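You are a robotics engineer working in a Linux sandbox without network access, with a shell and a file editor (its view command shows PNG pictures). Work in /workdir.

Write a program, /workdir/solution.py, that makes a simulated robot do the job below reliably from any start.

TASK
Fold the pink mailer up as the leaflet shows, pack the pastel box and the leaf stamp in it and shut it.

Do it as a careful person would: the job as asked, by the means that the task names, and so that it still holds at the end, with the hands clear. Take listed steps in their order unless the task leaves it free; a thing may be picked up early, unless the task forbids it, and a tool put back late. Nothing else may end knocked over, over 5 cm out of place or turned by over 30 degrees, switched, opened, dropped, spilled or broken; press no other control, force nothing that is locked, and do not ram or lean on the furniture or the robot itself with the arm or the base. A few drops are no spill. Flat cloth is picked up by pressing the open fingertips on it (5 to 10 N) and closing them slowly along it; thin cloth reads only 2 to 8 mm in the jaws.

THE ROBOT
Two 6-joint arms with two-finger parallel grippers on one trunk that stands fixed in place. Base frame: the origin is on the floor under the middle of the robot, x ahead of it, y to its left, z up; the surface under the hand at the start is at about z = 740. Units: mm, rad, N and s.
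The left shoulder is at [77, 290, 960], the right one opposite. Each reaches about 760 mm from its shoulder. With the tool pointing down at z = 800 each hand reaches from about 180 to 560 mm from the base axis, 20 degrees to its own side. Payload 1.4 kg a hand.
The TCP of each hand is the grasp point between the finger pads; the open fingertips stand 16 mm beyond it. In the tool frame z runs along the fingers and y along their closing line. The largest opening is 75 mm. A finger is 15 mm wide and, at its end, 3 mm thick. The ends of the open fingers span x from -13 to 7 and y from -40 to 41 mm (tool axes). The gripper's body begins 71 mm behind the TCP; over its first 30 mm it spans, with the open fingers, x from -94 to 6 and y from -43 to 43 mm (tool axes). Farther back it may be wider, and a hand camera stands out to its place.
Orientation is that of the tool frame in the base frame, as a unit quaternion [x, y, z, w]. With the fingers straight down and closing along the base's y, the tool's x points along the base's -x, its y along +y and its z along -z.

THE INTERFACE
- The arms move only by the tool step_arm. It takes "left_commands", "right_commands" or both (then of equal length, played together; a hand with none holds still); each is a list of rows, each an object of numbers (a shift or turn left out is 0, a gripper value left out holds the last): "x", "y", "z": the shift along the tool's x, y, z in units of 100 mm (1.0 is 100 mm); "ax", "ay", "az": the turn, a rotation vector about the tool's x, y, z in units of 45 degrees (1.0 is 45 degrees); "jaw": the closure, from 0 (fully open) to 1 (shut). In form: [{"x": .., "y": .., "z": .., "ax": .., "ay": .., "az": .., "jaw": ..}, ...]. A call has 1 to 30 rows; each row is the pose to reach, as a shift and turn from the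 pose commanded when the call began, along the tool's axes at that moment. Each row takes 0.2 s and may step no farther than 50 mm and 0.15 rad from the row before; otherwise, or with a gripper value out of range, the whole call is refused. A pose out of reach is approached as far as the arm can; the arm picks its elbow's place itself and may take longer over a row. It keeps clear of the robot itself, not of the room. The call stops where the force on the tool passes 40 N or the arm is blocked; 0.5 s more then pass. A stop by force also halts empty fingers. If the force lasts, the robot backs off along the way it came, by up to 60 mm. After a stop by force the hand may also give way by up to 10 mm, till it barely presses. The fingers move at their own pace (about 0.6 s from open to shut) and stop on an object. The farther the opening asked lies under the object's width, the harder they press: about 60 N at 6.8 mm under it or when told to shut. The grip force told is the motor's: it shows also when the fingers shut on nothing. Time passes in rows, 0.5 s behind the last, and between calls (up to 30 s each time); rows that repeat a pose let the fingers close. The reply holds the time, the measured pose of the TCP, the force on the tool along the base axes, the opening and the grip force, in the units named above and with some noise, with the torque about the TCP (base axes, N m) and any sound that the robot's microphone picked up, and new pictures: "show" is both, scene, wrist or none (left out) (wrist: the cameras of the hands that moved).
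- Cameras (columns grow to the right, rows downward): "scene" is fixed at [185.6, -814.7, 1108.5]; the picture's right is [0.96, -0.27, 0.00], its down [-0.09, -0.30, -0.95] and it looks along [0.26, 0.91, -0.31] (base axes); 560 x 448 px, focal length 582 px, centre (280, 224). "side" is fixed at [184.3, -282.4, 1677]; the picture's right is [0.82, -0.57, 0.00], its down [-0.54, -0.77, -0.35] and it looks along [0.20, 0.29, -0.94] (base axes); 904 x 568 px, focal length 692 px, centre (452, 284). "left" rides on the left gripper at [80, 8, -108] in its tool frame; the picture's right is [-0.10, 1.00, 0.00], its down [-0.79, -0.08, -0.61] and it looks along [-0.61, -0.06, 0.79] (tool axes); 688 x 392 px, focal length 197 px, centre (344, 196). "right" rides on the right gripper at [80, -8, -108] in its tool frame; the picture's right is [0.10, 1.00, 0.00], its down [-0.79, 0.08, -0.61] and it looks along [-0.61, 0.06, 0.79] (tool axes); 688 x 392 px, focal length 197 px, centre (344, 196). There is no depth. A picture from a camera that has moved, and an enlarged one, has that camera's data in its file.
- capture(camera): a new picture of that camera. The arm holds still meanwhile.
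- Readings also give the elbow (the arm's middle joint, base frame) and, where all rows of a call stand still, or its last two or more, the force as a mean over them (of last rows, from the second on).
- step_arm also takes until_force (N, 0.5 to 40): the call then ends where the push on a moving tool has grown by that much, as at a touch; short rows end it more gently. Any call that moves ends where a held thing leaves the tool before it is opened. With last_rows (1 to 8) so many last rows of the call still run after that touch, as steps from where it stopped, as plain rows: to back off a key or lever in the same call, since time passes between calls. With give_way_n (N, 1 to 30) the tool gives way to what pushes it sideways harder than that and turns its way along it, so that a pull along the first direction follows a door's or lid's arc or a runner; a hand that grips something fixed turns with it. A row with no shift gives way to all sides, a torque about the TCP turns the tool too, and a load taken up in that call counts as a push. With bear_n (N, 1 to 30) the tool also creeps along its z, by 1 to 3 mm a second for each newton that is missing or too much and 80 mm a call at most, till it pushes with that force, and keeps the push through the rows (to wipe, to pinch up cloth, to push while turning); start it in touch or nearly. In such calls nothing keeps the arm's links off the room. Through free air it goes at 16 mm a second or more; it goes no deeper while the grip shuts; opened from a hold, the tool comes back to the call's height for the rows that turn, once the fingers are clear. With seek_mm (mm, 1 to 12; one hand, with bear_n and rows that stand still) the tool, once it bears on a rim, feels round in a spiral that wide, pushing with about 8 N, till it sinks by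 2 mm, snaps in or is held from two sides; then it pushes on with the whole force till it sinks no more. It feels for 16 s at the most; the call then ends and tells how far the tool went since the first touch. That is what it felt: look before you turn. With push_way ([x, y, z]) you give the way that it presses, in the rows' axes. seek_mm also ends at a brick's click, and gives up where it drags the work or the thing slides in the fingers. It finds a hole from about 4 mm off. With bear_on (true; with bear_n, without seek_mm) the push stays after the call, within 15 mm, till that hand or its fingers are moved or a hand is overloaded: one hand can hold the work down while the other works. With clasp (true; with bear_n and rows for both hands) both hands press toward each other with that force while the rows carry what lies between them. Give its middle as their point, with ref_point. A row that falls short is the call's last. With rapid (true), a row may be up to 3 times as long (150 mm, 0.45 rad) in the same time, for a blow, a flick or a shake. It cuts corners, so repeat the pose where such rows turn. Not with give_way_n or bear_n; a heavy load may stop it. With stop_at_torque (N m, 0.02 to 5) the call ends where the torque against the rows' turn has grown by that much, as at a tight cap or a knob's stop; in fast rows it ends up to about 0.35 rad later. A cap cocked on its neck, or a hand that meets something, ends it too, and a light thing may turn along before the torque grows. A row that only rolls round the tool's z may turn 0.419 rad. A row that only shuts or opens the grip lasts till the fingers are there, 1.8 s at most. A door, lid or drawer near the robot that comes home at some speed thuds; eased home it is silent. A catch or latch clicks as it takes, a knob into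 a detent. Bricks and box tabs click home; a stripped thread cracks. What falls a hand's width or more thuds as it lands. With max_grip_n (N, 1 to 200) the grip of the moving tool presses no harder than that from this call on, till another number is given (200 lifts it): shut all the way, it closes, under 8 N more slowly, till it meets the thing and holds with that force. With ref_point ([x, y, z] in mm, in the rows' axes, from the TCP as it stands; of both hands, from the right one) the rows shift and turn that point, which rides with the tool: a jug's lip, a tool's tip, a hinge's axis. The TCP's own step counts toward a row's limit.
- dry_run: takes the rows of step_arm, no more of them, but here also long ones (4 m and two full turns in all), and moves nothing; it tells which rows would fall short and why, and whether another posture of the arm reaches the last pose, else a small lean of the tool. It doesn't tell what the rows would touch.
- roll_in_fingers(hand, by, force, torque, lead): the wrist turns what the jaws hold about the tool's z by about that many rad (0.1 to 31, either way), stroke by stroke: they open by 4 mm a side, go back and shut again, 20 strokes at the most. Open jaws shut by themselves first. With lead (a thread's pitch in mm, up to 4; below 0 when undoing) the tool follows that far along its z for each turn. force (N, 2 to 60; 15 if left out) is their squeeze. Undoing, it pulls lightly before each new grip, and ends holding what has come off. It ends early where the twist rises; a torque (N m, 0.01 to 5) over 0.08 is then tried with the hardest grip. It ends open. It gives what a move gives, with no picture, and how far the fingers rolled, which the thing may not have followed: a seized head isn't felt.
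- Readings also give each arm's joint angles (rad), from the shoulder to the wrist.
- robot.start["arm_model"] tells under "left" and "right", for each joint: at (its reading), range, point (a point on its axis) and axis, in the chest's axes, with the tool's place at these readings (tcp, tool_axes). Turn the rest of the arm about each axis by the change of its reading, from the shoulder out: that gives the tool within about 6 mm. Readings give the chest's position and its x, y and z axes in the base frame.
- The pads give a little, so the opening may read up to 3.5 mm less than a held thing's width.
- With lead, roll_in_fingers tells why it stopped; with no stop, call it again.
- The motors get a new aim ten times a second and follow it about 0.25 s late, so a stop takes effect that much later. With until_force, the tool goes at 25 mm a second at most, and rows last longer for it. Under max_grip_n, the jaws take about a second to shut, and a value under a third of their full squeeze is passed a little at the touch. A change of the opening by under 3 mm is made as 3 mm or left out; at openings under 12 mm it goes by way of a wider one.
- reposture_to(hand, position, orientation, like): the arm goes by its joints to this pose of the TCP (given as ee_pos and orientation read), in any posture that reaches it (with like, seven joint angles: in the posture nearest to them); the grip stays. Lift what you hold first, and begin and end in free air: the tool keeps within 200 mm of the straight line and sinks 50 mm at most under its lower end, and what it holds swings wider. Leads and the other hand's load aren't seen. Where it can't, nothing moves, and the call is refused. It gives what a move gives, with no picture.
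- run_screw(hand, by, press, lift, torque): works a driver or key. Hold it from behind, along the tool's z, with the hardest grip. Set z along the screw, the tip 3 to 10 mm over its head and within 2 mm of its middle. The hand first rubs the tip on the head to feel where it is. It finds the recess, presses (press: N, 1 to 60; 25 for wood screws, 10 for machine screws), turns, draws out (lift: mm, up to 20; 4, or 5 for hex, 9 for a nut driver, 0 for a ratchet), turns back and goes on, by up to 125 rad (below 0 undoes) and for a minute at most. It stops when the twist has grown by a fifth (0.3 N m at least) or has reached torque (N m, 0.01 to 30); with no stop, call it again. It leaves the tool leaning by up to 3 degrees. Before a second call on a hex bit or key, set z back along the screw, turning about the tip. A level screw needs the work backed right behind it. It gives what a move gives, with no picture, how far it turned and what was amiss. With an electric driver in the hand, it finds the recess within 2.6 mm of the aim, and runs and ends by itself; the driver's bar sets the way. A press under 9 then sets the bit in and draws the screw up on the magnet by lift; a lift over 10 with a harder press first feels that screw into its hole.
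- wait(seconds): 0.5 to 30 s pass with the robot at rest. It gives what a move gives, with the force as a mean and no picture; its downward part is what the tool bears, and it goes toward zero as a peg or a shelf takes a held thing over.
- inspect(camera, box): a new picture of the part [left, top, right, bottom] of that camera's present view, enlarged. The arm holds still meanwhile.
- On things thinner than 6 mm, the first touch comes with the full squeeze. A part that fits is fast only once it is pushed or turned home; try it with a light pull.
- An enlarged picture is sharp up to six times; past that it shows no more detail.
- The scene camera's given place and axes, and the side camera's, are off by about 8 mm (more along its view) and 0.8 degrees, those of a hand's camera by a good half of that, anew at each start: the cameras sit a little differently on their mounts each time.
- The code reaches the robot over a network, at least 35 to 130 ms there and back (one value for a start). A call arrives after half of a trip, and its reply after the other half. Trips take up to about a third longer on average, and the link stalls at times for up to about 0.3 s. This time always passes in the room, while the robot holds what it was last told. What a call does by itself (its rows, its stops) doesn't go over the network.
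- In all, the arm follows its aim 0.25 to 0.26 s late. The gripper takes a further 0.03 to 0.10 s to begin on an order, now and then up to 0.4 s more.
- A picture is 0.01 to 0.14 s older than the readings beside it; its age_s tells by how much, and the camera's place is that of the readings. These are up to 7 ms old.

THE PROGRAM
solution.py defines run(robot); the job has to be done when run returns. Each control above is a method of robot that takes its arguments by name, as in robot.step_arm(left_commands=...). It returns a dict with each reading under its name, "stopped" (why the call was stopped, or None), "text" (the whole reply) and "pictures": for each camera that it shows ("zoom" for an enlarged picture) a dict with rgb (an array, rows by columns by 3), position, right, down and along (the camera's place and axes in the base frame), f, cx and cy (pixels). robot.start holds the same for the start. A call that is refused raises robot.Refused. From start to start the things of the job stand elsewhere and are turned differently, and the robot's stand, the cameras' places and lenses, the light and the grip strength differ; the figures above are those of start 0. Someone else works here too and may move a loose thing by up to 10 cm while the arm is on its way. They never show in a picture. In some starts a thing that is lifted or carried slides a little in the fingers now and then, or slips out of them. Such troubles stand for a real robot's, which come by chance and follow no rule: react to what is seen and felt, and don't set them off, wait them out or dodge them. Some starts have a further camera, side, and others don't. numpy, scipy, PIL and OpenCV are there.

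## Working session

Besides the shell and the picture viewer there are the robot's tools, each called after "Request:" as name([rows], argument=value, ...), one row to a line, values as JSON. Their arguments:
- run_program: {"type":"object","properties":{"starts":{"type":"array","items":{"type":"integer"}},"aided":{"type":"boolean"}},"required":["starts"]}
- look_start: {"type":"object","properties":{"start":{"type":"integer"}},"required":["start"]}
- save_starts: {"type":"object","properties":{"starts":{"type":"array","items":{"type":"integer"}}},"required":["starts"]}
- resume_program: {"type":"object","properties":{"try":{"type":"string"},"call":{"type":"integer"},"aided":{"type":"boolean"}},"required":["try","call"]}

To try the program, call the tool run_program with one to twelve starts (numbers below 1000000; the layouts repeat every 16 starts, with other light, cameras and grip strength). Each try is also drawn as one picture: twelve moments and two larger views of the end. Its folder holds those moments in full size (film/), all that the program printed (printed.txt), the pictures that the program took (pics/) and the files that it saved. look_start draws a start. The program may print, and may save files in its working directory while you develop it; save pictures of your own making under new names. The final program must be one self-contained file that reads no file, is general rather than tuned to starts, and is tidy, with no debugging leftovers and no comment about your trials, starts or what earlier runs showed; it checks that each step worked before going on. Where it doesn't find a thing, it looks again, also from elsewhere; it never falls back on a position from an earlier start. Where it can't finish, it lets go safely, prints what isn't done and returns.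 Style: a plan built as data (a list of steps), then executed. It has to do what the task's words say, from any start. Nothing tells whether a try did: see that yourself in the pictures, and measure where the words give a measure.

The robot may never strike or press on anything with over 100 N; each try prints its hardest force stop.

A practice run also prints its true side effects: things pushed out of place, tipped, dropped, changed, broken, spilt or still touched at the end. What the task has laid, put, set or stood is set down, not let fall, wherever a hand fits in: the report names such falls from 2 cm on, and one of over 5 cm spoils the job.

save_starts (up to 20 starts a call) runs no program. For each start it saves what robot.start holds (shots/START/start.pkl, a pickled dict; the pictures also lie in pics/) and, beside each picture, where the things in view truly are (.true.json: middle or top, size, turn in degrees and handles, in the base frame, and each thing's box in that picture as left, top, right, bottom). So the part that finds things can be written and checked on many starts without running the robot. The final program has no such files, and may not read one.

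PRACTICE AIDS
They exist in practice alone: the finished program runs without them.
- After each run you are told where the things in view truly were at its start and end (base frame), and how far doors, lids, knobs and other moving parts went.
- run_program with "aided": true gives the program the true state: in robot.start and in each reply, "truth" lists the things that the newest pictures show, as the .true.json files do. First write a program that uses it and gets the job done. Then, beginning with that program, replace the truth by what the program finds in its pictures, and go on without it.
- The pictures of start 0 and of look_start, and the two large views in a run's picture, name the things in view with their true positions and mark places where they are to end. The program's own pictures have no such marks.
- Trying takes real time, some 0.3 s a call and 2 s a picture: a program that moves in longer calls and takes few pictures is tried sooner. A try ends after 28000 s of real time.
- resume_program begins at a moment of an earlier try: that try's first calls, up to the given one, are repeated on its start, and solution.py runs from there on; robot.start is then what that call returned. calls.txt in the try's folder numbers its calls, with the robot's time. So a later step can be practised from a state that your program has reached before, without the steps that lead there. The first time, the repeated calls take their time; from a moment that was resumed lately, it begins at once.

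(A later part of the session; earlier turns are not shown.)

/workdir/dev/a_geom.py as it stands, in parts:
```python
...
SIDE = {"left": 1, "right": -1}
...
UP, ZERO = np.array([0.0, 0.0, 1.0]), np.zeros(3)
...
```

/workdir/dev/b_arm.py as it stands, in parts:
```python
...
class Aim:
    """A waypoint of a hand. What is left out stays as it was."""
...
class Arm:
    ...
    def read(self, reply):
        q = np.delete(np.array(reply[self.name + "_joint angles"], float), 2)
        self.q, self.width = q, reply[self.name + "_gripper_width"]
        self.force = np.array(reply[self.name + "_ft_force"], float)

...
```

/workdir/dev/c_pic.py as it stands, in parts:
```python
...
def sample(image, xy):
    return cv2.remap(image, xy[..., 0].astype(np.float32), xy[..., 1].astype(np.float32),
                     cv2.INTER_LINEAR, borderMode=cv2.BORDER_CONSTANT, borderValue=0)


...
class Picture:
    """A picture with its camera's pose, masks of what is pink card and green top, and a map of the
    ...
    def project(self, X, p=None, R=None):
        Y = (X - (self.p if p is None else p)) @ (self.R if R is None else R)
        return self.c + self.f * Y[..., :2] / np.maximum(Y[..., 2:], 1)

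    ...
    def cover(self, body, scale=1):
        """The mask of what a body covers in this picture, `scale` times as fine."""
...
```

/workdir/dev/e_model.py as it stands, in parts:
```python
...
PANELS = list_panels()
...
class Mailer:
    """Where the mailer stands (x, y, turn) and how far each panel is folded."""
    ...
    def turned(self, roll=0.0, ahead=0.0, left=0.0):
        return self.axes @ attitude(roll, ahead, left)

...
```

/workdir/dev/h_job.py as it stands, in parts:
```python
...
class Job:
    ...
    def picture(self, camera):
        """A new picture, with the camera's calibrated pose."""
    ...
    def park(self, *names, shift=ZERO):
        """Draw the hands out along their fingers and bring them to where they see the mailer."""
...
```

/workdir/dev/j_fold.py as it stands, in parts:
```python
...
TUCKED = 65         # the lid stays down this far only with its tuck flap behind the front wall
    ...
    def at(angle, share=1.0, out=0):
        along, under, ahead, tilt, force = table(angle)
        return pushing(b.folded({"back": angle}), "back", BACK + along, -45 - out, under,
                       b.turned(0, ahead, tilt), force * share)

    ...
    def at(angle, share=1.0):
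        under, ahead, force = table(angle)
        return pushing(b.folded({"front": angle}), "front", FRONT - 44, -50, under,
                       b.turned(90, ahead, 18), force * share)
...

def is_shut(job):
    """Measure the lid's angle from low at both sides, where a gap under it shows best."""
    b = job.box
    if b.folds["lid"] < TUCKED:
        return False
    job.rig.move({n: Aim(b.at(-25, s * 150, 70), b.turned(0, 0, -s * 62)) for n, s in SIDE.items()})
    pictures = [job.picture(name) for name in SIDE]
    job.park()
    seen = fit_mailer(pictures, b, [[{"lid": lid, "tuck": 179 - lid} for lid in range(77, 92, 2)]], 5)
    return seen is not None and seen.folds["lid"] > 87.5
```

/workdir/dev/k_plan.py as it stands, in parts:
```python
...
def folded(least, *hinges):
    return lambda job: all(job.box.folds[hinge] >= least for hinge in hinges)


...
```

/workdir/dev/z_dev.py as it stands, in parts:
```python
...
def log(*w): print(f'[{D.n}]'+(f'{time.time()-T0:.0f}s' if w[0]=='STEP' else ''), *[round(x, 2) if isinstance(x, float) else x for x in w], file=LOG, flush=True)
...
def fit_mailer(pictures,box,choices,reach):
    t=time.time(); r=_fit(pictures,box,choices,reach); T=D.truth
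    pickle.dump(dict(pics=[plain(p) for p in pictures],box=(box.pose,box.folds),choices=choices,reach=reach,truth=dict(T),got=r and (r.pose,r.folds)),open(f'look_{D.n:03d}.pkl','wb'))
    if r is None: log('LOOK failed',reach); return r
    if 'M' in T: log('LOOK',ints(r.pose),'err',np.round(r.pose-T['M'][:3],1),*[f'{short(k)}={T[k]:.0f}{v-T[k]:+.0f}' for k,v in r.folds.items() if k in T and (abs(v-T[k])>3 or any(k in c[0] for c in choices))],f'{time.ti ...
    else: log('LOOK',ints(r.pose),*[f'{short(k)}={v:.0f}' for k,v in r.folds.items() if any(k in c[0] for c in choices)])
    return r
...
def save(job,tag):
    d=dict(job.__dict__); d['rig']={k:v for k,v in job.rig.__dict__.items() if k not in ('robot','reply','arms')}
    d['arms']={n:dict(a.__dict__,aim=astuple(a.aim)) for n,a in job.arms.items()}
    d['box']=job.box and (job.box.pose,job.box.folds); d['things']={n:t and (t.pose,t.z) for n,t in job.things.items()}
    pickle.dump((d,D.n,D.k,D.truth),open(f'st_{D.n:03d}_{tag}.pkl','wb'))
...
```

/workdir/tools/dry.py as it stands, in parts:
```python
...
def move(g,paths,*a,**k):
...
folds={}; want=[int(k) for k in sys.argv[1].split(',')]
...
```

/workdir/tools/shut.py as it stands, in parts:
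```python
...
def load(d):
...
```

```bash
cd /workdir && cat dev/c_pic.py && ./op 'STEP 16|LOOK.*L=9|TROUB' 086 150 | grep -A12 'STEP 16' | grep -v 'STEP 16' | head -60
```

```text
# ----------------------------------------------------------------------------------------------
# Pictures
# ----------------------------------------------------------------------------------------------
PINK, GREEN = vec(0.35, 0.0), vec(-0.13, -0.21)     # log(R/G), log(B/G) in neutral light


def sample(image, xy):
    return cv2.remap(image, xy[..., 0].astype(np.float32), xy[..., 1].astype(np.float32),
                     cv2.INTER_LINEAR, borderMode=cv2.BORDER_CONSTANT, borderValue=0)


def chroma(rgb):
    logs = np.log(rgb + 4)
    return logs[..., [0, 2]] - logs[..., 1:2]


def colour_cast(rgb):
    """The shift of chroma that best explains a picture as pink card on the green top."""
    smooth = cv2.GaussianBlur(rgb.astype(np.float32), (0, 0), 1.2)
    ab = chroma(smooth)[(smooth.max(-1) > 50) & (smooth.max(-1) < 245)]
    counts = np.histogram2d(ab[:, 0], ab[:, 1], 200, [[-1, 1], [-1, 1]])[0].astype(np.float32)
    counts = cv2.GaussianBlur(counts, (0, 0), 1.5)
    shifts = np.stack(np.meshgrid(np.arange(-0.2, 0.3, 0.005), np.arange(-0.2, 0.2, 0.005)), -1)
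    score = np.prod([sample(counts, (shifts + c)[..., ::-1] * 100 + 99.5) + 1
                     for c in (PINK, GREEN)], axis=0)
    return shifts.reshape(-1, 2)[score.argmax()]


class Picture:
    """A picture with its camera's pose, masks of what is pink card and green top, and a map of the
    thin pale lines that are the card's cut edges."""

    def __init__(self, data, cast, camera):
        self.camera, self.rgb, self.joints = camera, data["rgb"], None
        self.p = np.array(data["position"], float)
        U, _, V = np.linalg.svd(np.array([data["right"], data["down"], data["along"]], float).T)
        self.R, self.f, self.c = U @ V, data["f"], vec(data["cx"], data["cy"]) - 0.5
        self.smooth = cv2.GaussianBlur(self.rgb.astype(np.float32), (0, 0), 0.7)
        self.smooth *= np.exp(-vec(cast[0], 0, cast[1])).astype(np.float32)
        self.ab, self.light = chroma(self.smooth), self.smooth.max(-1)
        a, b = self.ab[..., 0], self.ab[..., 1]
        self.pink = (a > 0.2) & (a < 0.8) & (np.abs(b) < 0.14) & (self.light > 35)
        self.green = (a < -0.02) & (a > -0.3) & (b < -0.09) & (b > -0.35) & (self.light > 20)
        self.ground = self.pink | self.green
        self.near_card = cv2.dilate(self.pink.astype(np.float32), np.ones((7, 7))) * (self.light > 45)
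        dip = cv2.morphologyEx(np.hypot(a, b), cv2.MORPH_BLACKHAT, np.ones((5, 5)))
        self.pale = cv2.GaussianBlur(np.clip(dip / 0.12 - 0.3, 0, 1.5) * self.near_card, (0, 0), 1.0)

    def project(self, X, p=None, R=None):
        Y = (X - (self.p if p is None else p)) @ (self.R if R is None else R)
        return self.c + self.f * Y[..., :2] / np.maximum(Y[..., 2:], 1)

    def on_plane(self, xy, z):
        rays = np.concatenate([(xy - self.c) / self.f, np.ones(xy.shape[:-1] + (1,))], -1) @ self.R.T
        return self.p + rays * ((z - self.p[2]) / rays[..., 2:])

    def from_above(self, image, corner, size, step, z):
        """`image` laid on the plane at height z: rows go along x and columns along y."""
        x, y = np.meshgrid(corner[0] + step * np.arange(size[0]),
                           corner[1] + step * np.arange(size[1]), indexing="ij")
        X = np.stack([x, y, np.full_like(x, z, float)], -1)
        xy = np.where(((X - self.p) @ self.R[:, 2] > 5)[..., None], self.project(X), -9)
        return sample(image.astype(np.float32), np.clip(xy, -9, 3000))

    def rims(self, xy, normal, reach, card=True):
        """Along each normal, the offset (px) of the nearest step from pink card out to the green
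        top, or else from anything else out to either of them."""
        t = np.arange(-reach - 3, reach + 3.01, 0.5)
        line = np.clip(xy[:, None] + normal[:, None] * t[None, :, None], -9, 3000)
        if card:
            inner, outer, level = self.pink, self.green, self.smooth[..., 0] - 1.05 * self.smooth[..., 1]
        else:
            inner, outer = ~self.ground, self.ground
            level = cv2.GaussianBlur(inner.astype(np.float32), (0, 0), 1.0)
        inner, outer, level = (sample(m.astype(np.float32), line) for m in (inner, outer, level))
        slope, t = level[:, 5:-7] - level[:, 7:-5], t[6:-6]
        score = slope * ((inner[:, :-12] > 0.5) & (outer[:, 12:] > 0.5)) * (1 - 0.5 * np.abs(t) / (reach + 1))
        return peak(score, slope, t)

    def cuts(self, xy, normal, reach):
        """Along each normal, the offset (px) of the nearest cut edge."""
        t = np.arange(-reach, reach + 0.01, 0.5)
        pale = sample(self.pale, np.clip(xy[:, None] + normal[:, None] * t[None, :, None], -9, 3000))
        return peak((pale - 0.25) * (1 - 0.5 * np.abs(t) / (reach + 1)), pale, t)

    def cover(self, body, scale=1):
        """The mask of what a body covers in this picture, `scale` times as fine."""
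        mask = np.zeros(np.multiply(self.light.shape, scale), np.uint8)
        for shift, axes, outline, height in body.slabs():
            low, high = (np.int32(8 * scale * np.clip(self.project(
                shift + outline @ axes[:, :2].T + z * axes[:, 2]), -3000, 3000)) for z in (0, height))
            for face in [low, high, *np.stack([low, np.roll(low, 1, 0), np.roll(high, 1, 0), high], 1)]:
                cv2.fillPoly(mask, [face], 1, shift=3)
        return mask


def peak(score, curve, t):
    """Per row: where (in t) the score is highest, refined on the curve, and whether it is > 0."""
    i, k = np.arange(len(score)), score.argmax(1)
    before, after = curve[i, np.maximum(k - 1, 0)], curve[i, np.minimum(k + 1, len(t) - 1)]
    bend = np.minimum(before - 2 * curve[i, k] + after, -1e-6)
    return t[k] + (t[1] - t[0]) * np.clip(0.5 * (before - after) / bend, -1, 1), score[i, k] > 0


def along_edges(outline, step=4.0, spare=1.5):
    """Points along a closed outline, with the direction of their edge."""
    points, ways = [], []
    for a, b in zip(outline, np.roll(outline, -1, 0)):
        length = np.linalg.norm(b - a)
        if length > 2 * spare + 1:
            n = max(1, int(length / step))
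            for t in (np.arange(n) + 0.5) / n:
                points.append(a + (b - a) * (spare + t * (length - 2 * spare)) / length)
                ways.append((b - a) / length)
    return np.array(points), np.array(ways)


def fit_outline(pictures, make, start, spread, card=True, reaches=(10, 6, 4, 3, 3)):
    """The numbers x for which the body make(x) has the outline seen in the pictures, starting
    from `start`, which is good to about `spread`. Also gives how many outline points agree."""
    x, agree = np.array(start, float), 0
    for reach in reaches:
        body = make(x)
        X, way = body.edges()
        matches = []
        for picture in pictures:
            xy = picture.project(X)
            normal = unit(picture.project(X + way) - xy) @ [[0, -1], [1, 0]]
            mask = picture.cover(body, 3)
            free = [(sample(mask, 3 * np.clip(xy[:, None] + k * normal[:, None] * vec(0.8, 2, 3.5)[:, None],
                                              -9, 3000)) == 0).all(1) for k in (1, -1)]
            normal[free[1]] *= -1
            rims = np.flatnonzero(free[0] ^ free[1])
            kinds = ([(rims[rims >= CUT_COUNT], picture.rims), (body.cuts_seen(picture.p), picture.cuts)] if card
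                     else [(rims, partial(picture.rims, card=False))])
            for index, search in kinds:
                index = index[(X[index] - picture.p) @ picture.R[:, 2] > 30]
                if len(index):
                    offset, seen = search(xy[index], normal[index], reach)
                    index, offset = index[seen], offset[seen]
                    matches.append((picture, index, normal[index], (xy[index] * normal[index]).sum(1) + offset))
        if sum(len(match[1]) for match in matches) < 12:
            return x, 0

        def gaps(x):
            X = make(x).edges()[0]
            return np.concatenate([(p.project(X[i]) * n).sum(1) - found for p, i, n, found in matches])

        r = gaps(x)
        J = np.array([gaps(x + 0.05 * e) - r for e in np.eye(len(x))]).T / 0.05
        prior, change = np.diag(4 / np.square(spread)), np.zeros(len(x))
        for _ in range(5):
            weight = 1 / (1 + ((r + J @ change) / max(0.8, reach / 4)) ** 2)
            change = -np.linalg.solve(J.T @ (J * weight[:, None]) + prior,
                                      J.T @ (weight * r) + prior @ (x - start))
        x, agree = x + change, int((np.abs(r + J @ change) < 1.5).sum())
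    return x, agree


def best_match(votes, step, outline, turns, ring):
    """Score, map cell and turn at which an outline has the most votes in it and the fewest in a
    ring round it."""
    half = int((np.linalg.norm(outline, axis=1).max() + ring) / step) + 1
    best = (-1.0, (0, 0), 0.0)
    for turn in turns:
        shape = np.zeros((2 * half + 1,) * 2, np.float32)
        corners = outline @ rz(turn * DEG)[:2, :2].T / step + half
        cv2.fillPoly(shape, [np.int32(np.round(corners[:, ::-1]))], 1)
        wider = cv2.dilate(shape, np.ones((2 * round(ring / step) + 1,) * 2))
        score = cv2.filter2D(votes, -1, 2 * shape - wider, borderType=cv2.BORDER_CONSTANT) / wider.sum()
        if score.max() > best[0]:
            best = score.max(), np.unravel_index(score.argmax(), score.shape), turn
    return best


152 [495] LOOK 366,3,0 err [ 4.6 1.8 -0.3] L=91-1 T=88-0 lfe=89-3 lbe=90-4 lt=94-3 li=85+4 rbe=90-4 rw=94+3 ri=86+3 3s
152 [500] LOOK 365,4,0 err [ 3.8 2.7 -0.4] L=91-6 T=88+4 lfe=89-3 lbe=90-4 lt=94-3 li=85+4 rbe=90-4 rw=94+3 ri=86+3 2s
152 [513] LOOK 366,3,0 err [5. 2.5 0.5] L=91-1 T=88-0 lfe=89-3 lbe=90-4 lt=94-3 li=85+4 rbe=90-4 rw=94+3 3s
152 [518] LOOK 365,3,-1 err [4.1 3. 0.3] L=91-5 T=88+4 lfe=89-3 lbe=90-4 lt=94-3 li=85+4 rbe=90-4 rw=94+3 2s
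152 [531] LOOK 366,2,-1 err [5.2 1.6 0.5] L=91-0 T=88-0 lfe=89-3 lbe=90-4 lt=94-3 li=85+4 rbe=90-4 rw=94+3 3s
152 [536] LOOK 366,3,-1 err [4.5 2.9 0.4] L=91-5 T=88+4 lfe=89-3 lbe=90-4 lt=94-3 li=85+4 rbe=90-4 rw=94+3 1s
153 [512] LOOK 359,0,0 err [ 3. -10.6 -1.5] L=91-0 T=88-0 li=85+4 rfe=89-5 rbe=90-6 ri=85+4 5s
153 [517] LOOK 359,1,1 err [ 2.8 -9.6 -1.4] L=91-4 T=88+4 li=85+4 rfe=89-5 rbe=90-6 ri=85+4 2s
153 [530] LOOK 360,0,1 err [ 3.6 -9.7 -1.5] L=91-0 T=88-0 li=85+4 rfe=89-5 rbe=90-6 ri=86+4 3s
153 [535] LOOK 359,1,1 err [ 3. -8.8 -1.4] L=91-4 T=88+4 li=85+4 rfe=89-5 rbe=90-6 ri=86+4 1s
153 [548] LOOK 360,0,0 err [ 2.7 -10.1 -1.6] L=91-0 T=88-0 li=85+4 rfe=89-5 rbe=90-6 ri=86+4 4s
153 [553] LOOK 359,1,0 err [ 1.9 -9.1 -1.5] L=91-4 T=88+4 li=85+4 rfe=89-5 rbe=90-6 ri=86+4 1s
154 [423] TROUBLE the pastel box is not in the fingers
154 [440] TROUBLE the pastel box has to be moved to a better place first
154 [540] LOOK 363,1,1 err [ 0.2 -2.6 0. ] L=91-0 T=88-0 lfe=89-5 lbe=90-6 li=85+4 rfe=89-8 rbe=90-4 ri=86+4 3s
154 [545] LOOK 362,3,1 err [-1.2 -1.5 0.2] L=91-4 T=88+4 lfe=89-5 lbe=90-6 li=85+4 rfe=89-8 rbe=90-4 ri=86+4 2s
154 [558] LOOK 363,1,1 err [ 0.3 -3. -0.1] L=91+0 T=88-0 lfe=89-5 lbe=90-6 li=85+4 rfe=89-8 rbe=90-4 ro=90+4 ri=86+3 2s
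154 [563] LOOK 363,2,1 err [-0.1 -2. 0.1] L=91-5 T=88+4 lfe=89-5 lbe=90-6 li=85+4 rfe=89-8 rbe=90-4 ro=90+3 ri=86+3 2s
154 [576] LOOK 364,1,1 err [-0.2 -2.1 -0.1] L=91+0 T=88-0 lfe=89-5 lbe=90-6 li=85+4 rfe=89-9 rbe=90-4 ri=86+3 2s
154 [581] LOOK 363,2,1 err [-1. -1.4 -0.1] L=91-4 T=88+6 lfe=89-5 lbe=90-6 li=85+4 rfe=89-9 rbe=90-4 ri=86+3 1s
155 [546] LOOK 367,0,2 err [-2.6 -4.6 -0.3] L=91-0 T=88-0 lfe=89-4 lw=94-5 li=85+4 rfe=89-9 rw=93+6 ri=86+4 3s
155 [551] LOOK 365,4,2 err [-4.6 -1.4 0.2] L=91-2 T=88+4 lfe=89-4 lw=94-5 li=85+4 rfe=89-9 rw=93+6 ri=86+4 2s
156 [415] TROUBLE injected
156 [521] LOOK 369,-3,2 err [9.9 3.4 1. ] L=91+1 T=88-0 lfe=89-3 lbe=90+3 lt=94-3 li=85+4 rfe=89-4 rbe=90-4 2s
156 [526] LOOK 368,-1,1 err [8.6 4.6 0.3] L=91-2 T=88+6 lfe=89-3 lbe=90+3 lt=94-3 li=85+4 rfe=89-4 rbe=90-4 1s
157 [431] TROUBLE stopped in row 12 (left hand): the held thing left the tool; the commanded pose is now the measured one
157 [467] TROUBLE stopped in row 1 (left hand): the held thing left the tool; the commanded pose is now the measured one
157 [570] LOOK 367,3,2 err [ 2.3 0.6 -0.3] L=91+0 T=88-0 lfe=89-4 lbe=90-3 lo=90+3 rfe=89-10 rw=96+3 ri=86+3 3s
157 [575] LOOK 367,3,2 err [ 1.6 0.9 -0.3] L=91-2 T=88+6 lfe=89-4 lbe=90-3 lo=90+4 rfe=89-10 rw=96+3 ri=86+3 2s
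158 [503] LOOK 361,3,1 err [-6.4 1.7 0.1] L=91-0 T=88-0 lbe=90-4 li=85+4 rfe=89-4 rbe=89-4 ri=86+3 4s
158 [508] LOOK 359,4,1 err [-7.7 2.6 -0.1] L=91-4 T=88+4 lbe=90-4 li=85+4 rfe=89-4 rbe=89-4 ri=86+3 2s
159 [72] TROUBLE a finger came down on the pastel box
159 [94] TROUBLE stopped in row 6 (left hand): the held thing left the tool; the commanded pose is now the measured one
159 [117] TROUBLE stopped in row 5 (left hand): the held thing left the tool; the commanded pose is now the measured one
159 [555] LOOK 357,2,1 err [ 2.2 -5.5 -1.6] L=91-0 T=88-0 lbe=90-3 li=85+4 rfe=89-4 rbe=90-4 rw=95+3 ri=85+4 2s
159 [560] LOOK 357,4,2 err [ 1.7 -3.6 -1.2] L=91-4 T=88+6 lbe=90-3 li=85+4 rfe=89-4 rbe=90-4 rw=95+3 ri=85+4 1s
159 [573] LOOK 358,2,1 err [ 2.6 -5.5 -1.7] L=91-0 T=88-0 lbe=90-3 li=85+4 rfe=89-4 rbe=90-4 rw=95+3 ri=85+4 3s
159 [578] LOOK 357,4,1 err [ 2.5 -4.1 -1.5] L=91-4 T=88+4 lbe=90-3 li=85+4 rfe=89-4 rbe=90-4 rw=95+3 ri=85+4 2s
159 [591] LOOK 358,3,1 err [ 3. -4.4 -1.7] L=91-0 T=88-0 lbe=90-3 li=85+4 rfe=89-4 rbe=90-4 rw=95+3 ri=85+4 3s
159 [596] LOOK 357,3,1 err [ 2.2 -3.7 -1.7] L=91-4 T=88+4 lbe=90-3 li=85+4 rfe=89-4 rbe=90-4 rw=95+3 ri=85+4 1s
160 [393] TROUBLE a finger came down on the pastel box
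160 [569] LOOK 362,2,2 err [ 3.7 -4.2 -0.3] L=91-2 T=88-0 lfe=89-3 lbe=90-6 li=85+4 rfe=89-5 rw=95+5 ri=86+3 2s
160 [574] LOOK 360,4,2 err [ 2.2 -2.3 0. ] L=91-3 T=88+4 lfe=89-3 lbe=90-6 li=85+4 rfe=89-5 rw=95+5 ri=86+3 2s
161 [517] LOOK 365,0,-1 err [-2.5 1.3 0.5] L=91-0 T=88-0 lfe=89-4 lbe=90-4 lt=94-3 li=85+4 rfe=89-4 rbe=90-3 rw=95+4 ri=86+3 3s
161 [522] LOOK 364,1,-1 err [-3.7 2.2 -0.1] L=91-4 T=88+4 lfe=89-4 lbe=90-4 lt=94-3 li=85+4 rfe=89-4 rbe=90-3 rw=95+4 ri=86+3 1s
161 [535] LOOK 366,0,-1 err [-2.2 1.2 0.5] L=91-0 T=88-0 lfe=89-4 lbe=90-4 lt=94-3 li=85+4 rfe=89-4 rbe=90-3 rw=95+4 ri=86+3 2s
161 [540] LOOK 364,2,-1 err [-3.5 3.1 -0.1] L=91-3 T=88+4 lfe=89-4 lbe=90-4 lt=94-3 li=85+4 rfe=89-4 rbe=90-3 rw=95+4 ri=86+3 3s
162 [497] LOOK 360,0,0 err [0.3 5.4 0.9] L=91-4 T=88-1 lfe=89-6 lbe=90-5 lw=94-4 rfe=89-4 rw=94+7 ri=86+3 7s
162 [502] LOOK 359,1,-1 err [-1. 6.2 0.4] L=91-3 T=88+6 lfe=89-6 lbe=90-5 lw=94-4 rfe=89-4 rw=94+7 ri=86+3 2s
163 [116] TROUBLE stopped in row 5 (right hand): the held thing left the tool; the commanded pose is now the measured one
163 [543] TROUBLE injected
163 [608] LOOK 362,2,2 err [-2.7 1.4 -0.1] L=91-0 T=88-0 lfe=89-3 li=85+4 rfe=89-5 rbe=90-5 ri=86+3 2s
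163 [613] LOOK 361,3,2 err [-4. 2. -0.2] L=91-5 T=88+4 lfe=89-3 li=85+4 rfe=89-5 rbe=90-5 ri=86+3 2s
163 [626] LOOK 362,2,2 err [-2.6 1.3 -0.1] L=91-0 T=88-0 lfe=89-3 li=85+4 rfe=89-5 rbe=90-5 ri=86+3 2s
163 [631] LOOK 361,3,2 err [-3.6 1.6 -0.2] L=91-7 T=88+4 lfe=89-3 li=85+4 rfe=89-5 rbe=90-5 ri=86+3 2s
163 [644] LOOK 363,2,2 err [-3.4 1.2 -0.1] L=91-1 T=88-0 lfe=89-3 li=85+4 rfe=89-5 rbe=90-6 ri=86+3 3s
163 [649] LOOK 362,4,2 err [-4.5 2.7 -0.1] L=91-6 T=88+4 lfe=89-3 li=85+4 rfe=89-5 rbe=90-6 ri=86+3 1s
```

```bash
cd /workdir && cat > tools/shut2.py <<'E'
import sys,glob,json,pickle,re,os,io
import numpy as np
from PIL import Image
src=''.join(open(f).read() for f in sorted(glob.glob('/workdir/dev/[a-y]_*.py')))
exec(src)
def pic(d):
    d=dict(d); d['rgb']=np.array(Image.open(io.BytesIO(d['png'])).convert('RGB')); return Picture(d,d['cast'],d['camera'])
def cases():
    out=[]
    for d in sorted(glob.glob('/workdir/runs/086*')):
        for f in sorted(glob.glob(d+'/look_*.pkl'))[-6:]:
            L=pickle.load(open(f,'rb'))
            if L['reach']==5 and len(L['pics'])==2 and L['truth'].get('lid',0)>80: out.append((d[-3:]+'_'+f[-7:-4],[pic(p) for p in L['pics']],Mailer(*L['box']),L['truth']))
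    return out
def draw(P,b,k=3,col=(0,255,255)):
    im=cv2.resize(P.rgb,None,fx=k,fy=k,interpolation=cv2.INTER_CUBIC)
    m=P.cover(b,k); cs,_=cv2.findContours(m,cv2.RETR_LIST,cv2.CHAIN_APPROX_NONE)
    x,y,w,h=cv2.boundingRect(m); 
    return im,(x,y,w,h)
if __name__=='__main__':
    C=cases(); rows=[]
    for n,ps,b,T in [C[0],C[3]]:
        row=[]
        for P in ps:
            im,(x,y,w,h)=draw(P,b); row.append(cv2.resize(im[max(0,y-40):y+h+40,max(0,x-40):x+w+40],(700,480)))
        rows.append(np.hstack(row))
    Image.fromarray(np.vstack(rows)).save('/workdir/v/shut2.png')
E
python3 tools/shut2.py
```

```text
(no output)
```

View /workdir/v/shut2.png

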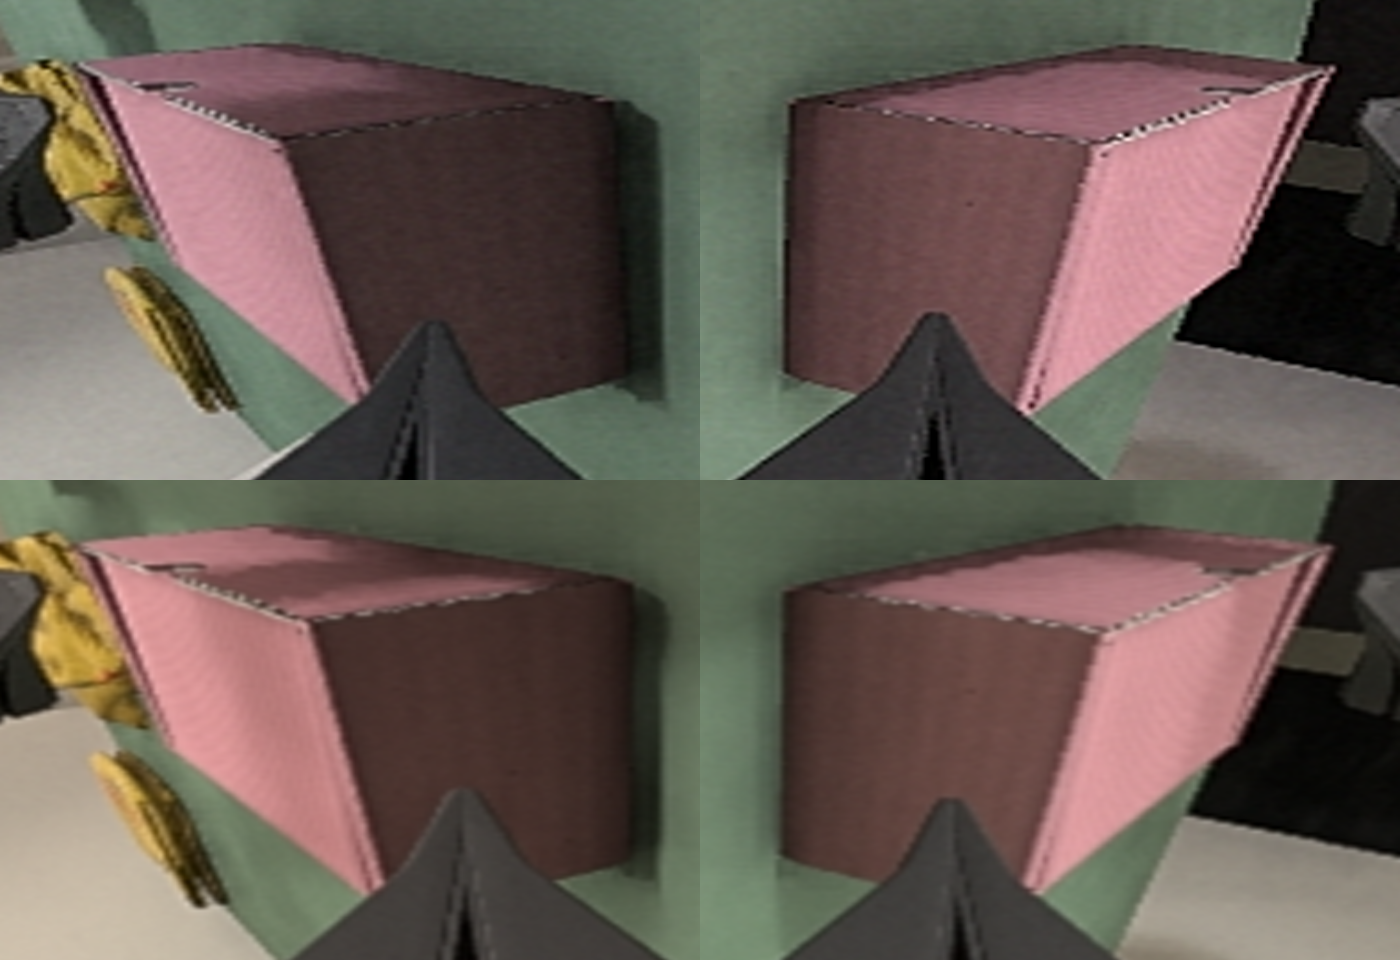

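```bash
cd /workdir && cat > tools/shut3.py <<'E'
exec(open('/workdir/tools/shut2.py').read().split("if __name__")[0])
exec(open('/workdir/tools/shut.py').read().split("exec(src)")[1].split("if __name__")[0])
def wire(P,b,k=4):
    im=cv2.resize(P.rgb,None,fx=k,fy=k,interpolation=cv2.INTER_CUBIC); raw=im.copy()
    for n,col in (('lid',(0,255,255)),('front',(255,255,0)),('left outer wall',(0,255,0)),('right outer wall',(0,255,0)),('tuck',(255,0,0))):
        o=PANELS[n][3]; X=np.array([b.at(u,v,0,n) for u,v in o]); cv2.polylines(im,[np.int32((P.project(X)+.5)*k)],True,col,1)
    x,y,w,h=cv2.boundingRect(P.cover(b,k)); f=lambda i:cv2.resize(i[max(0,y-50):y+h+50,max(0,x-50):x+w+50],(700,480))
    return np.hstack([f(raw),f(im)])
if __name__=='__main__':
    P,b,T=load(glob.glob('/workdir/runs/085*143')[0]); print(T,b.folds)
    r=fit_mailer([P],b,[[{'lid':l,'tuck':179-l} for l in range(77,92,2)]],5)
    n,ps,b2,T=cases()[0]
    r2=fit_mailer(ps,b2,[[{'lid':l,'tuck':179-l} for l in range(77,92,2)]],5); print(r2.folds)
    Image.fromarray(np.vstack([wire(P,r),wire(ps[0],r2)])).save('/workdir/v/shut3.png')
E
python3 tools/shut3.py
```

```text
{'M': array([356.,   5.,   3.,   0.]), 'pastel box': array([352.,  19., 752.,  93.,   0.]), 'leaf stamp': array([351.,  -7., 770.,  92.,   0.]), 'left wall top': 93.3, 'left outer wall': 89.6, 'left inner wall': 86.0, 'left front ear': 89.4, 'left back ear': 89.5, 'right front ear': 89.4, 'front': 89.3, 'right outer wall': 89.6, 'back': 91.1, 'right wall top': 93.7, 'left wing': 93.4, 'right inner wall': 85.6, 'lid': 84.1, 'tuck': 95.1, 'right back ear': 89.5, 'right wing': 95.7} {'front': np.float64(88.6982442156273), 'back': np.float64(92.3744021753625), 'lid': np.float64(90.37876469126445), 'tuck': np.float64(88.0), 'left front ear':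 np.float64(85.49744643123863), 'left back ear': np.float64(90.3037253037204), 'left wing': np.float64(95.7926798402629), 'left outer wall': np.float64(90.86330523615973), 'left wall top': np.float64(91.90865934442266), 'left inner wall': np.float64(88.80961890965449), 'right front ear': np.float64(84.08662948569304), 'right back ear': np.float64(85.45973634227998), 'right wing': np.float64(99.2659453839663), 'right outer wall': np.float64(90.99959007734745), 'right wall top': np.float64(91.62510025071495), 'right inner wall': np.float64(89.0)}
{'front': np.float64(88.69710802972784), 'back': np.float64(89.39103819891517), 'lid': np.float64(85.39452546731118), 'tuck': np.float64(92.0), 'left front ear': np.float64(86.06942723319224), 'left back ear': np.float64(85.6007610754381), 'left wing': np.float64(94.67565702997517), 'left outer wall': np.float64(90.08686373207668), 'left wall top': np.float64(90.90007525047567), 'left inner wall': np.float64(88.8812575993407), 'right front ear': np.float64(86.57385367166441), 'right back ear': np.float64(85.01612047648824), 'right wing': np.float64(97.48005598804144), 'right outer wall': np.float64(88.24571481766125), 'right wall top': np.float64(91.51354874699206), 'right inner wall': np.float64(89.0)}
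```

View /workdir/v/shut3.png

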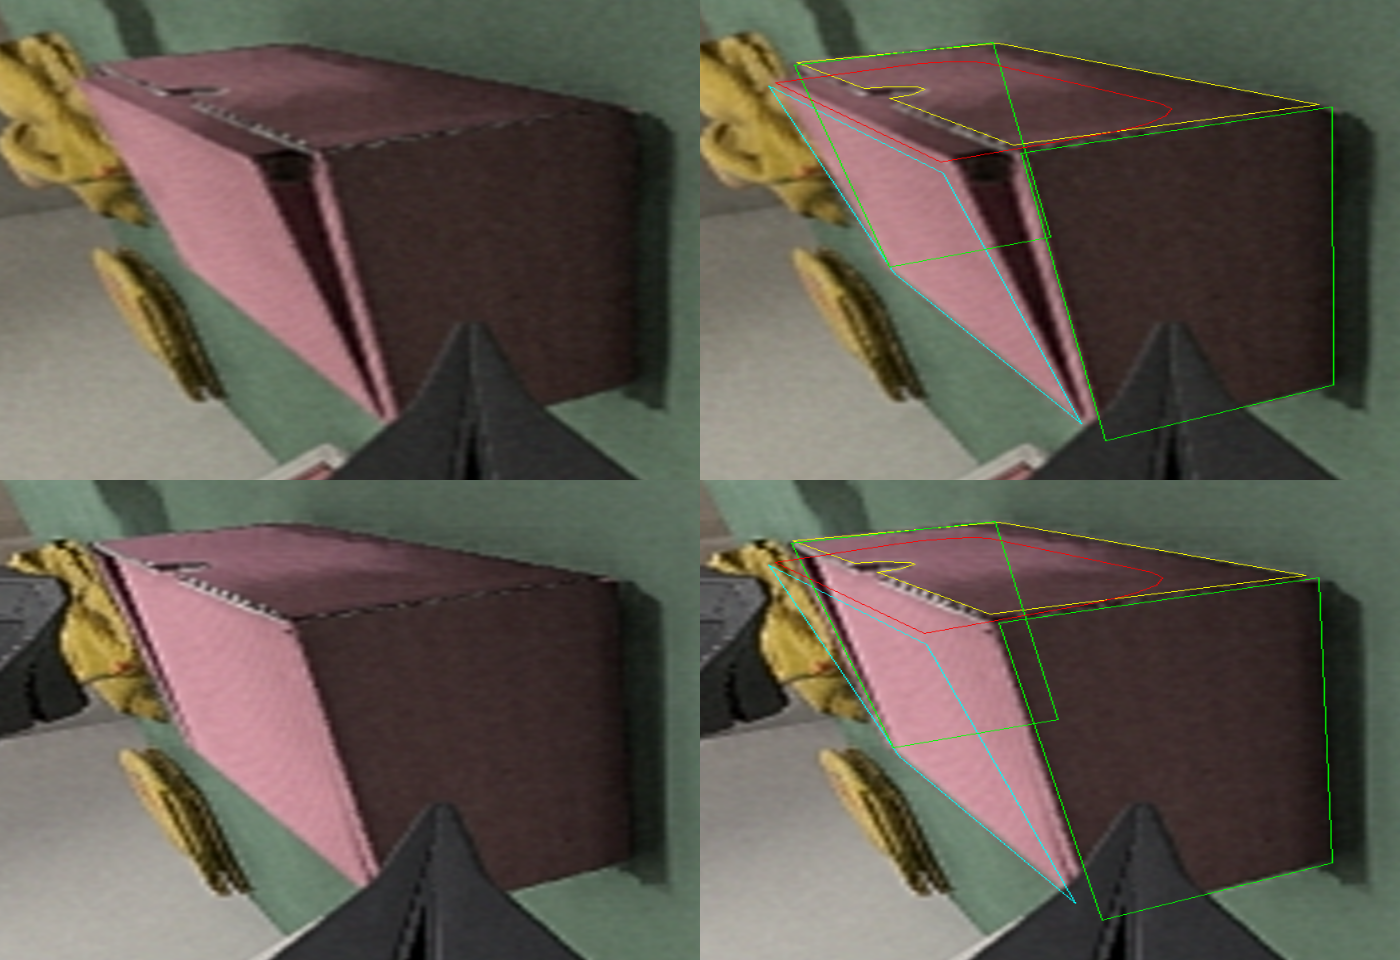

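```bash
cd /workdir && cat > tools/shut4.py <<'E'
exec(open('/workdir/tools/shut3.py').read().split("if __name__=='__main__':\n    P,b,T")[0])
def contrasts(box,picture,s,slopes):
    out=[]
    for slope in slopes:
        m=box.folded({"lid":90-slope,"back":90})
        X=np.array([[m.at(u,s*78,0,"lid")+z*UP for u in range(145,208,3)] for z in np.arange(-9,7,0.5)])
        light=np.log(sample(picture.light,picture.project(X))+8)
        out.append(np.percentile(light[6:]-light[:-6],20,axis=1).max())
    return np.array(out)
S=np.arange(-2,13,1)
data=[]
for d in sorted(glob.glob('/workdir/runs/07[89]*')+glob.glob('/workdir/runs/08[0245]*')):
    r=load(d)
    if r: data.append((d[-12:],r[0],r[1],1,r[2]))
seen=set()
for n,ps,b,T in cases():
    if n[:3] in seen: continue
    seen.add(n[:3])
    for P in ps: data.append((n+P.camera[0],P,b,SIDE[P.camera],T))
for n,P,b,s,T in data:
    c=contrasts(b,P,s,S); print(n,round(T['lid']),' '.join(f'{100*x:3.0f}' for x in c))
E
python3 tools/shut4.py
```

```text
/078_start16 91  84  92  93  89  79  45   8   4   2   2   2   2   2   2   2
/078_start17 91  75  83  86  82  74  56  16   2   2   2   2   2   2   2   2
/078_start18 91  69  77  79  79  72  48  13   3   2   2   2   2   2   2   2
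/078_start20 91  67  75  76  74  66  53  33   9   5   4   4   4   3   3   3
/078_start21 90  58  61  62  61  59  52  33  13   7   4   3   3   3   3   3
/078_start22 91  71  79  80  79  68  57  18   7   5   4   4   4   4   3   3
/078_start24 90  68  76  79  76  68  55  18   8   6   5   4   4   4   4   4
/078_start26 91  72  79  78  79  67  52  18   5   4   4   4   4   4   4   4
/078_start27 91  82  87  88  82  68  51  28   7   4   3   3   3   3   3   3
/078_start29 91  77  87  87  87  72  60  20   6   2   1   1   1   1   1   1
/079_start32 91  82  89  90  87  75  57  13   4   2   2   2   2   2   2   2
/079_start33 91  79  88  89  86  73  33   6   4   2   2   2   2   2   2   2
/079_start34 90  70  73  74  69  58  44  24   7   5   5   6   6   6   6   5
/079_start35 91  70  74  73  72  64  55  23   8   2   2   3   3   3   3   2
/079_start37 90  70  71  72  69  60  46  32   7   6   5   2   2   3   3   3
/079_start39 91  59  68  70  69  60  48  15   8   6   5   5   5   4   4   4
/079_start40 91  66  71  72  70  65  46  12   5   5   5   5   5   4   4   4
/079_start41 91  77  84  82  81  70  30   7   2   1   1   1   1   1   1   1
/079_start44 91  72  74  75  72  60  24   5   5   3   4   4   4   4   4   4
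/079_start46 91  69  77  77  75  62  36   8   3   2   2   2   2   2   2   2
/079_start47 91  74  76  78  76  66  22   5   3   3   3   3   3   3   3   3
/080_start36 91  60  67  68  68  63  46  17   8   4   3   3   3   3   3   3
/080_start48 91  66  69  68  65  54  26   6   4   4   4   5   5   4   5   4
/080_start50 90  80  85  85  80  68  50  29   6   5   3   3   3   3   3   4
/080_start51 91  75  86  88  85  75  60  19   5   2   2   2   2   2   2   1
/080_start55 90  56  62  62  60  54  33  10   9   9   7   6   6   5   5   5
/080_start56 91  64  72  73  73  69  58  28   8   5   3   3   2   2   2   1
/080_start60 90  75  79  81  76  65  51  20   7   7   5   3   3   3   3   3
082_start100 90  77  87  89  88  80  41   9   6   3   2   2   2   2   2   1
082_start101 91  61  63  63  62  56  48  37  23   8   2   2   2   2   2   2
082_start109 91  69  72  72  67  58  44   8   2   2   1   2   2   2   2   1
084_start125 91  71  78  78  74  65  51  30   6   2   1   1   1   1   1   1
085_start140 91  53  55  55  53  49  38  22   8   5   5   6   6   6   6   5
085_start142 91  69  76  77  75  63  20   5   3   1   2   2   2   2   2   2
085_start143 84  70  81  81  77  82  93 101  99  96  78  54  29  10   3   3
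085_start144 91  68  74  74  72  63  27   8   4   3   3   4   3   3   4   3
085_start145 91  73  84  85  81  68  22   8   6   3   4   4   3   3   3   3
085_start146 91  65  69  69  68  59  46  22   7   4   4   4   4   5   5   4
085_start147 91  78  83  89  84  73  56  24   5   3   3   3   3   3   3   3
085_start150 91  67  71  72  71  64  39  11   6   5   5   5   5   5   4   4
085_start151 91  68  75  77  76  68  50  15   6   4   4   4   4   3   2   2
152_500l 91  79  89  90  88  75  58  30   6   3   3   3   3   3   3   2
152_500r 91  45  48  49  48  42  32  17   8   1  -1  -0  -0  -0  -0  -0
153_517l 91  70  76  77  73  65  27   6   2   3   3   3   2   2   2   1
153_517r 91  47  51  51  50  46  38  14   5  -1  -1  -1  -1  -1  -1  -1
154_545l 91  61  68  68  67  59  44  13   6   6   6   6   6   6   5   5
154_545r 91  41  46  46  45  40  32  22   8   2  -1  -1  -1  -1  -0  -0
155_551l 91  75  78  79  76  66  37  11   5   3   3   3   3   3   3   3
155_551r 91  38  40  42  41  39  35  22   9   4  -0  -0  -0  -0  -0  -0
156_526l 91  81  84  87  84  76  56  15   5   2   2   2   3   3   3   3
156_526r 91  47  49  51  50  46  38  22   9   3  -0   0   0   0   0   0
157_575l 91  67  73  75  71  64  51  32   6   1   2   2   2   2   1   1
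157_575r 91  47  50  50  50  46  39  23   8   2  -0  -0  -0  -0  -0  -1
158_508l 91  62  70  71  68  60  35   8   2   2   2   2   2   2   2   1
158_508r 91  48  52  53  53  48  39  30  11   3  -1  -1  -1  -1  -1  -1
159_560l 91  77  85  87  84  75  53  11   2   2   2   2   2   2   2   2
159_560r 91  50  54  54  53  46  39  28  13   4  -1  -1  -1  -1  -1  -1
160_574l 91  82  89  90  88  76  54  16   4   2   2   2   2   2   2   2
160_574r 91  40  42  43  42  39  33  18   8   3  -0  -0   0   0  -0  -0
161_522l 91  57  61  61  61  57  38  14   5   4   4   4   3   4   3   3
161_522r 91  41  44  44  41  37  29  22  11   4  -0  -1  -1  -1  -1  -0
162_502l 91  74  79  79  79  70  55  20   5   3   3   3   3   4   3   2
162_502r 91  46  48  49  49  44  39  19   7   1  -1  -0  -0  -0  -0  -0
163_613l 91  66  71  72  71  64  50  31   6   4   4   4   4   4   4   4
163_613r 91  38  40  40  40  39  34  17   7   2  -1  -1  -1  -1  -1  -0
```

```bash
cd /workdir && grep -n "TUCKED" dev/*.py | head -3 && cat tools/ed.py && python3 - <<'E'
import re
f='/workdir/dev/j_fold.py'; s=open(f).read()
i=s.index('def is_shut(job):')
s=s[:i]+'''def lit_edge(picture, box, lid):
    """How much brighter it is above than below the lid's side edge, if the lid is at this angle."""
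    m = box.folded({"back": 90, "lid": lid})
    edge = np.array([m.at(u, SIDE[picture.camera] * 78, 0, "lid") for u in range(145, 208, 3)])
    light = np.log(sample(picture.light, picture.project(edge + np.arange(-9, 7, 0.5)[:, None, None] * UP)) + 8)
    return np.percentile(light[6:] - light[:-6], 20, axis=1).max()


def is_shut(job):
    """Look from low at both sides: a lid that is ajar shows a slanting edge with shade under it."""
    b = job.box
    if b.folds["lid"] < TUCKED:
        return False
    job.rig.move({n: Aim(b.at(-25, s * 150, 70), b.turned(0, 0, -s * 62)) for n, s in SIDE.items()})
    pictures = [job.picture(name) for name in SIDE]
    job.park()
    level, slanting = (max(lit_edge(p, b, lid) for p in pictures for lid in lids) for lids in ([90], range(72, 85, 2)))
    return slanting < 0.35 * level


'''
open(f,'w').write(s)
E
cat > tools/shut5.py <<'E'
exec(open('/workdir/tools/shut3.py').read().split("if __name__=='__main__':\n    P,b,T")[0])
data=[]
for d in sorted(glob.glob('/workdir/runs/07[89]*')+glob.glob('/workdir/runs/08[0245]*')):
    r=load(d)
    if r: data.append((d[-3:],[r[0]],r[1],r[2]))
data+=cases()
out=[]
for n,ps,b,T in data:
    level, slanting = (max(lit_edge(p, b, lid) for p in ps for lid in lids) for lids in ([90], range(72, 85, 2)))
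    out.append(f"{n}:{T['lid']:.0f}:{slanting/level:.2f}")
print(' '.join(out))
E
python3 tools/shut5.py; grep -n "came down" -B22 -A12 dev/i_carry.py
```

```text
dev/j_fold.py:8:TUCKED = 65         # the lid stays down this far only with its tuck flap behind the front wall
dev/j_fold.py:422:    first = behind(lid - 5, 16, 22, 0, v=-v) if lid < TUCKED else behind(lid - 8, 15, 24, 0, 55)
dev/j_fold.py:425:    if lid < TUCKED:
import glob
def rep(old,new,count=1):
    hits=[f for f in sorted(glob.glob('/workdir/dev/*.py'))+['/workdir/tools/dry.py'] if old in open(f).read()]
    assert len(hits)==1,(hits,old[:60])
    s=open(hits[0]).read(); assert count==0 or s.count(old)==count,(s.count(old),old[:60])
    open(hits[0],'w').write(s.replace(old,new))
def cut(start,end,new):
    hits=[f for f in sorted(glob.glob('/workdir/dev/*.py')) if start in open(f).read()]
    assert len(hits)==1,(hits,start)
    s=open(hits[0]).read(); i=s.index(start); j=s.index(end,i+1) if end else len(s)
    open(hits[0],'w').write(s[:i]+new+s[j:])
t16:91:0.02 t17:91:0.03 t18:91:0.03 t20:91:0.07 t21:90:0.11 t22:91:0.06 t24:90:0.08 t26:91:0.05 t27:91:0.05 t29:91:0.03 t32:91:0.03 t33:91:0.02 t34:90:0.08 t35:91:0.04 t37:90:0.08 t39:91:0.08 t40:91:0.07 t41:91:0.02 t44:91:0.05 t46:91:0.03 t47:91:0.04 t36:91:0.06 t48:91:0.07 t50:90:0.05 t51:91:0.03 t55:90:0.14 t56:91:0.07 t60:90:0.09 100:90:0.03 101:91:0.12 109:91:0.02 125:91:0.02 140:91:0.10 142:91:0.03 143:84:1.17 144:91:0.05 145:91:0.04 146:91:0.07 147:91:0.03 150:91:0.07 151:91:0.05 152_500:91:0.04 152_518:91:0.04 152_536:91:0.04 153_517:91:0.03 153_535:91:0.03 153_553:91:0.03 154_545:91:0.09 154_563:91:0.09 154_581:91:0.08 155_551:91:0.04 156_526:91:0.03 157_575:91:0.02 158_508:91:0.05 159_560:91:0.04 159_578:91:0.03 159_596:91:0.03 160_574:91:0.04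 161_522:91:0.06 161_540:91:0.08 162_502:91:0.05 163_613:91:0.06 163_631:91:0.06 163_649:91:0.06
94-        name, R, _ = best_grip(job, last, goal_for(last), tilts)
95-        job.go(name, Aim(job.arms[name].aim.p + 15 * UP, R, 75), Aim(grip_point(last) + 125 * UP),
96-               Aim(grip_point(last) + 60 * UP))
97-        picture = job.picture(name)
98-        thing = job.things[what] = find_thing(what, [picture], last.foot, 110)
99-        if thing and np.linalg.norm(thing.foot - last.foot) < 20:
100-            job.faces[what], goal = top_view(picture, thing), goal_for(thing)
101-            grip = best_grip(job, thing, goal, tilts, (name, R))
102-            if alike(grip, (name, R)):
103-                return thing, goal, grip
104-        job.park(name)
105-    raise Trouble(f"the {what} is not to be made out")
106-
107-
108-def carry(job, thing, goal, grip, via):
109-    """Take a thing up, carry its foot through the given points, and set it down at its goal."""
110-    name, R_from, R_to = grip
111-    arm, start, end = job.arms[name], grip_point(thing), grip_point(goal)
112-    job.go(name, Aim(start + 25 * UP, R_from))
113-    job.rig.settle(name)
114-    job.go(name, Aim(start, gap=thing.width + 13), speed=8)
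115-    if job.rig.miss(name)[2] > 5:
116:        raise Trouble(f"a finger came down on the {thing.name}")
117-    job.set_down.discard(thing.name)
118-    job.go(name, Aim(gap=thing.width, shut=True), hold=6, max_grip_n=25)
119-    path = [Aim(start + 10 * UP, R_from)] + [Aim(p + start - thing.foot, R_to) for p in via]
120-    for k, aim in enumerate(path + [Aim(end + 4 * UP)]):
121-        if k == len(path):
122-            job.rig.settle(name)
123-            held = find_by_print(job.picture(name), Thing(thing.name, goal.pose, via[-1][2]), job.faces[thing.name])
124-            if held and np.linalg.norm(held.foot - via[-1]) > 22:
125-                raise Trouble(f"the {thing.name} has slid in the fingers")
126-        job.way_back[name] = path[:k][::-1] + [Aim(start, R_from)]
127-        job.go(name, aim, speed=22 if 0 < k < len(path) else 10)
128-        if abs(arm.width - thing.width) > 6:
```

```bash
cd /workdir && grep -n "40 N\|stopped in" runs/086*160/log.txt | cut -c1-250; awk '/^\[2[3-6][0-9]\]/' runs/086*160/log.txt | cut -c1-200 | head -40
```

```text
107:[254] TEXT stopped in row 21 (right hand): the force on the tool passed its limit at 40 N (the readings are from after the stop); the commanded pose is now the measured one
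[231]   raise_front 13  | L -47,50,3 m -3,2,1 f 1,0,-13 w74.6
[232]   raise_front 14 M356,2,-4,0 F=20 | L -56,50,2 m -5,3,0 f 1,0,-14 w53.1
[233]   raise_front 15 M359,4,-1,0 F=74 | L -49,49,3 m 3,2,-4 f 0,0,-13 w34.3 F18
[234]   raise_front 17 M360,6,2,1 F=125 | L -46,51,4 m 9,3,-9 f 1,0,-9 w2.8
[236]   raise_front 20 M365,-3,1,0 F=90 | L -43,45,8 m 0,-3,1 f 0,0,0 w2.8
[237]   let_go 4 F=77 | L -45,46,8 m 0,-2,1 f 0,0,0 w24.4
[238]   park 11 M369,-2,1,0 F=73 | L -22,199,130 m -2,-1,0 f 0,1,3
[242] LOOK 373,-6,1 err [ 4.  -3.8 -0.4] F=73-1 2s
[242]524s STEP 3 draw the mailer to its workplace
[243]   grip_front 7  | L -62,44,25 m -1,0,0 f 0,1,1 w44.9
[244]   grip_front 8 M371,-2,1,0 F=90 | L -53,43,26 m -1,-1,1 f 0,1,1 w2.2
[245]   drag_mailer 7 M337,3,1,1 | L -84,48,28 m 4,-2,3 f -1,1,2 w2.2
[246]   let_go 4 F=77 | L -47,42,28 m 4,-2,3 f -1,1,2 w24.4
[247]   park 11 M340,8,-1,0 F=73 | L -22,200,128 m -1,0,-2 f 0,1,2
[251] LOOK 344,4,-1 err [ 3.8 -3.8 -0.3] F=73-1 2s
[251]544s STEP 3 raise the back wall
[252]   grip_front 7  | L -61,50,8 m 0,0,0 f 0,0,1 w44.9
[253]   grip_front 8 F=90 | L -53,49,8 m -2,-1,0 f 0,2,3 w2.2
[254] TEXT stopped in row 21 (right hand): the force on the tool passed its limit at 40 N (the readings are from after the stop); the commanded pose is now the measured one
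[256]   move 25  | R 75,-55,6 m 1,-5,0 f 0,1,-11
[256]   raise_back 4  | R 75,-55,6 m 1,-5,0 f 0,1,-11
[257]   raise_back 11 M379,8,-3,72 F=42 ro=2 B=72 | L 35,52,118 m -50,2,18 f 7,-1,-2 w2.5
[259]   raise_back 13 M359,9,-3,47 F=55 B=46 | L -9,53,98 m -18,3,2 f 2,0,0 w2.4
[260]   raise_back 14 M376,6,-1,43 B=41 | R 90,-229,121 m 0,1,1 f 0,-1,0
[261]   raise_back 15 M349,4,0,0 F=88 B=34 | L -46,47,23 m 6,-3,15 f 1,-3,-13 w2.2 F24
[262]   raise_back 17 F=131 | L -31,45,17 m 16,-5,11 f -3,0,-10 w2.2
[263]   raise_back 18 M356,-3,0,0 F=67 | L -46,39,22 m 8,-11,14 f 3,-3,-18 w2.2 F20
[264]   park 11 ro=0 | R -20,-200,132 m 0,0,2 f 0,0,0
[265]   let_go 4  | L -50,45,13 m 4,-5,5 f -1,0,-3 w24.1
[266]   park 11 M353,-2,0,0 | L -32,198,130 m -3,-1,0 f 0,1,3
[269] LOOK 356,-5,0 err [ 3.5 -3.4 -0.4] F=67-1 B=34+0 2s
[269]609s STEP 4 draw the mailer to its workplace
```

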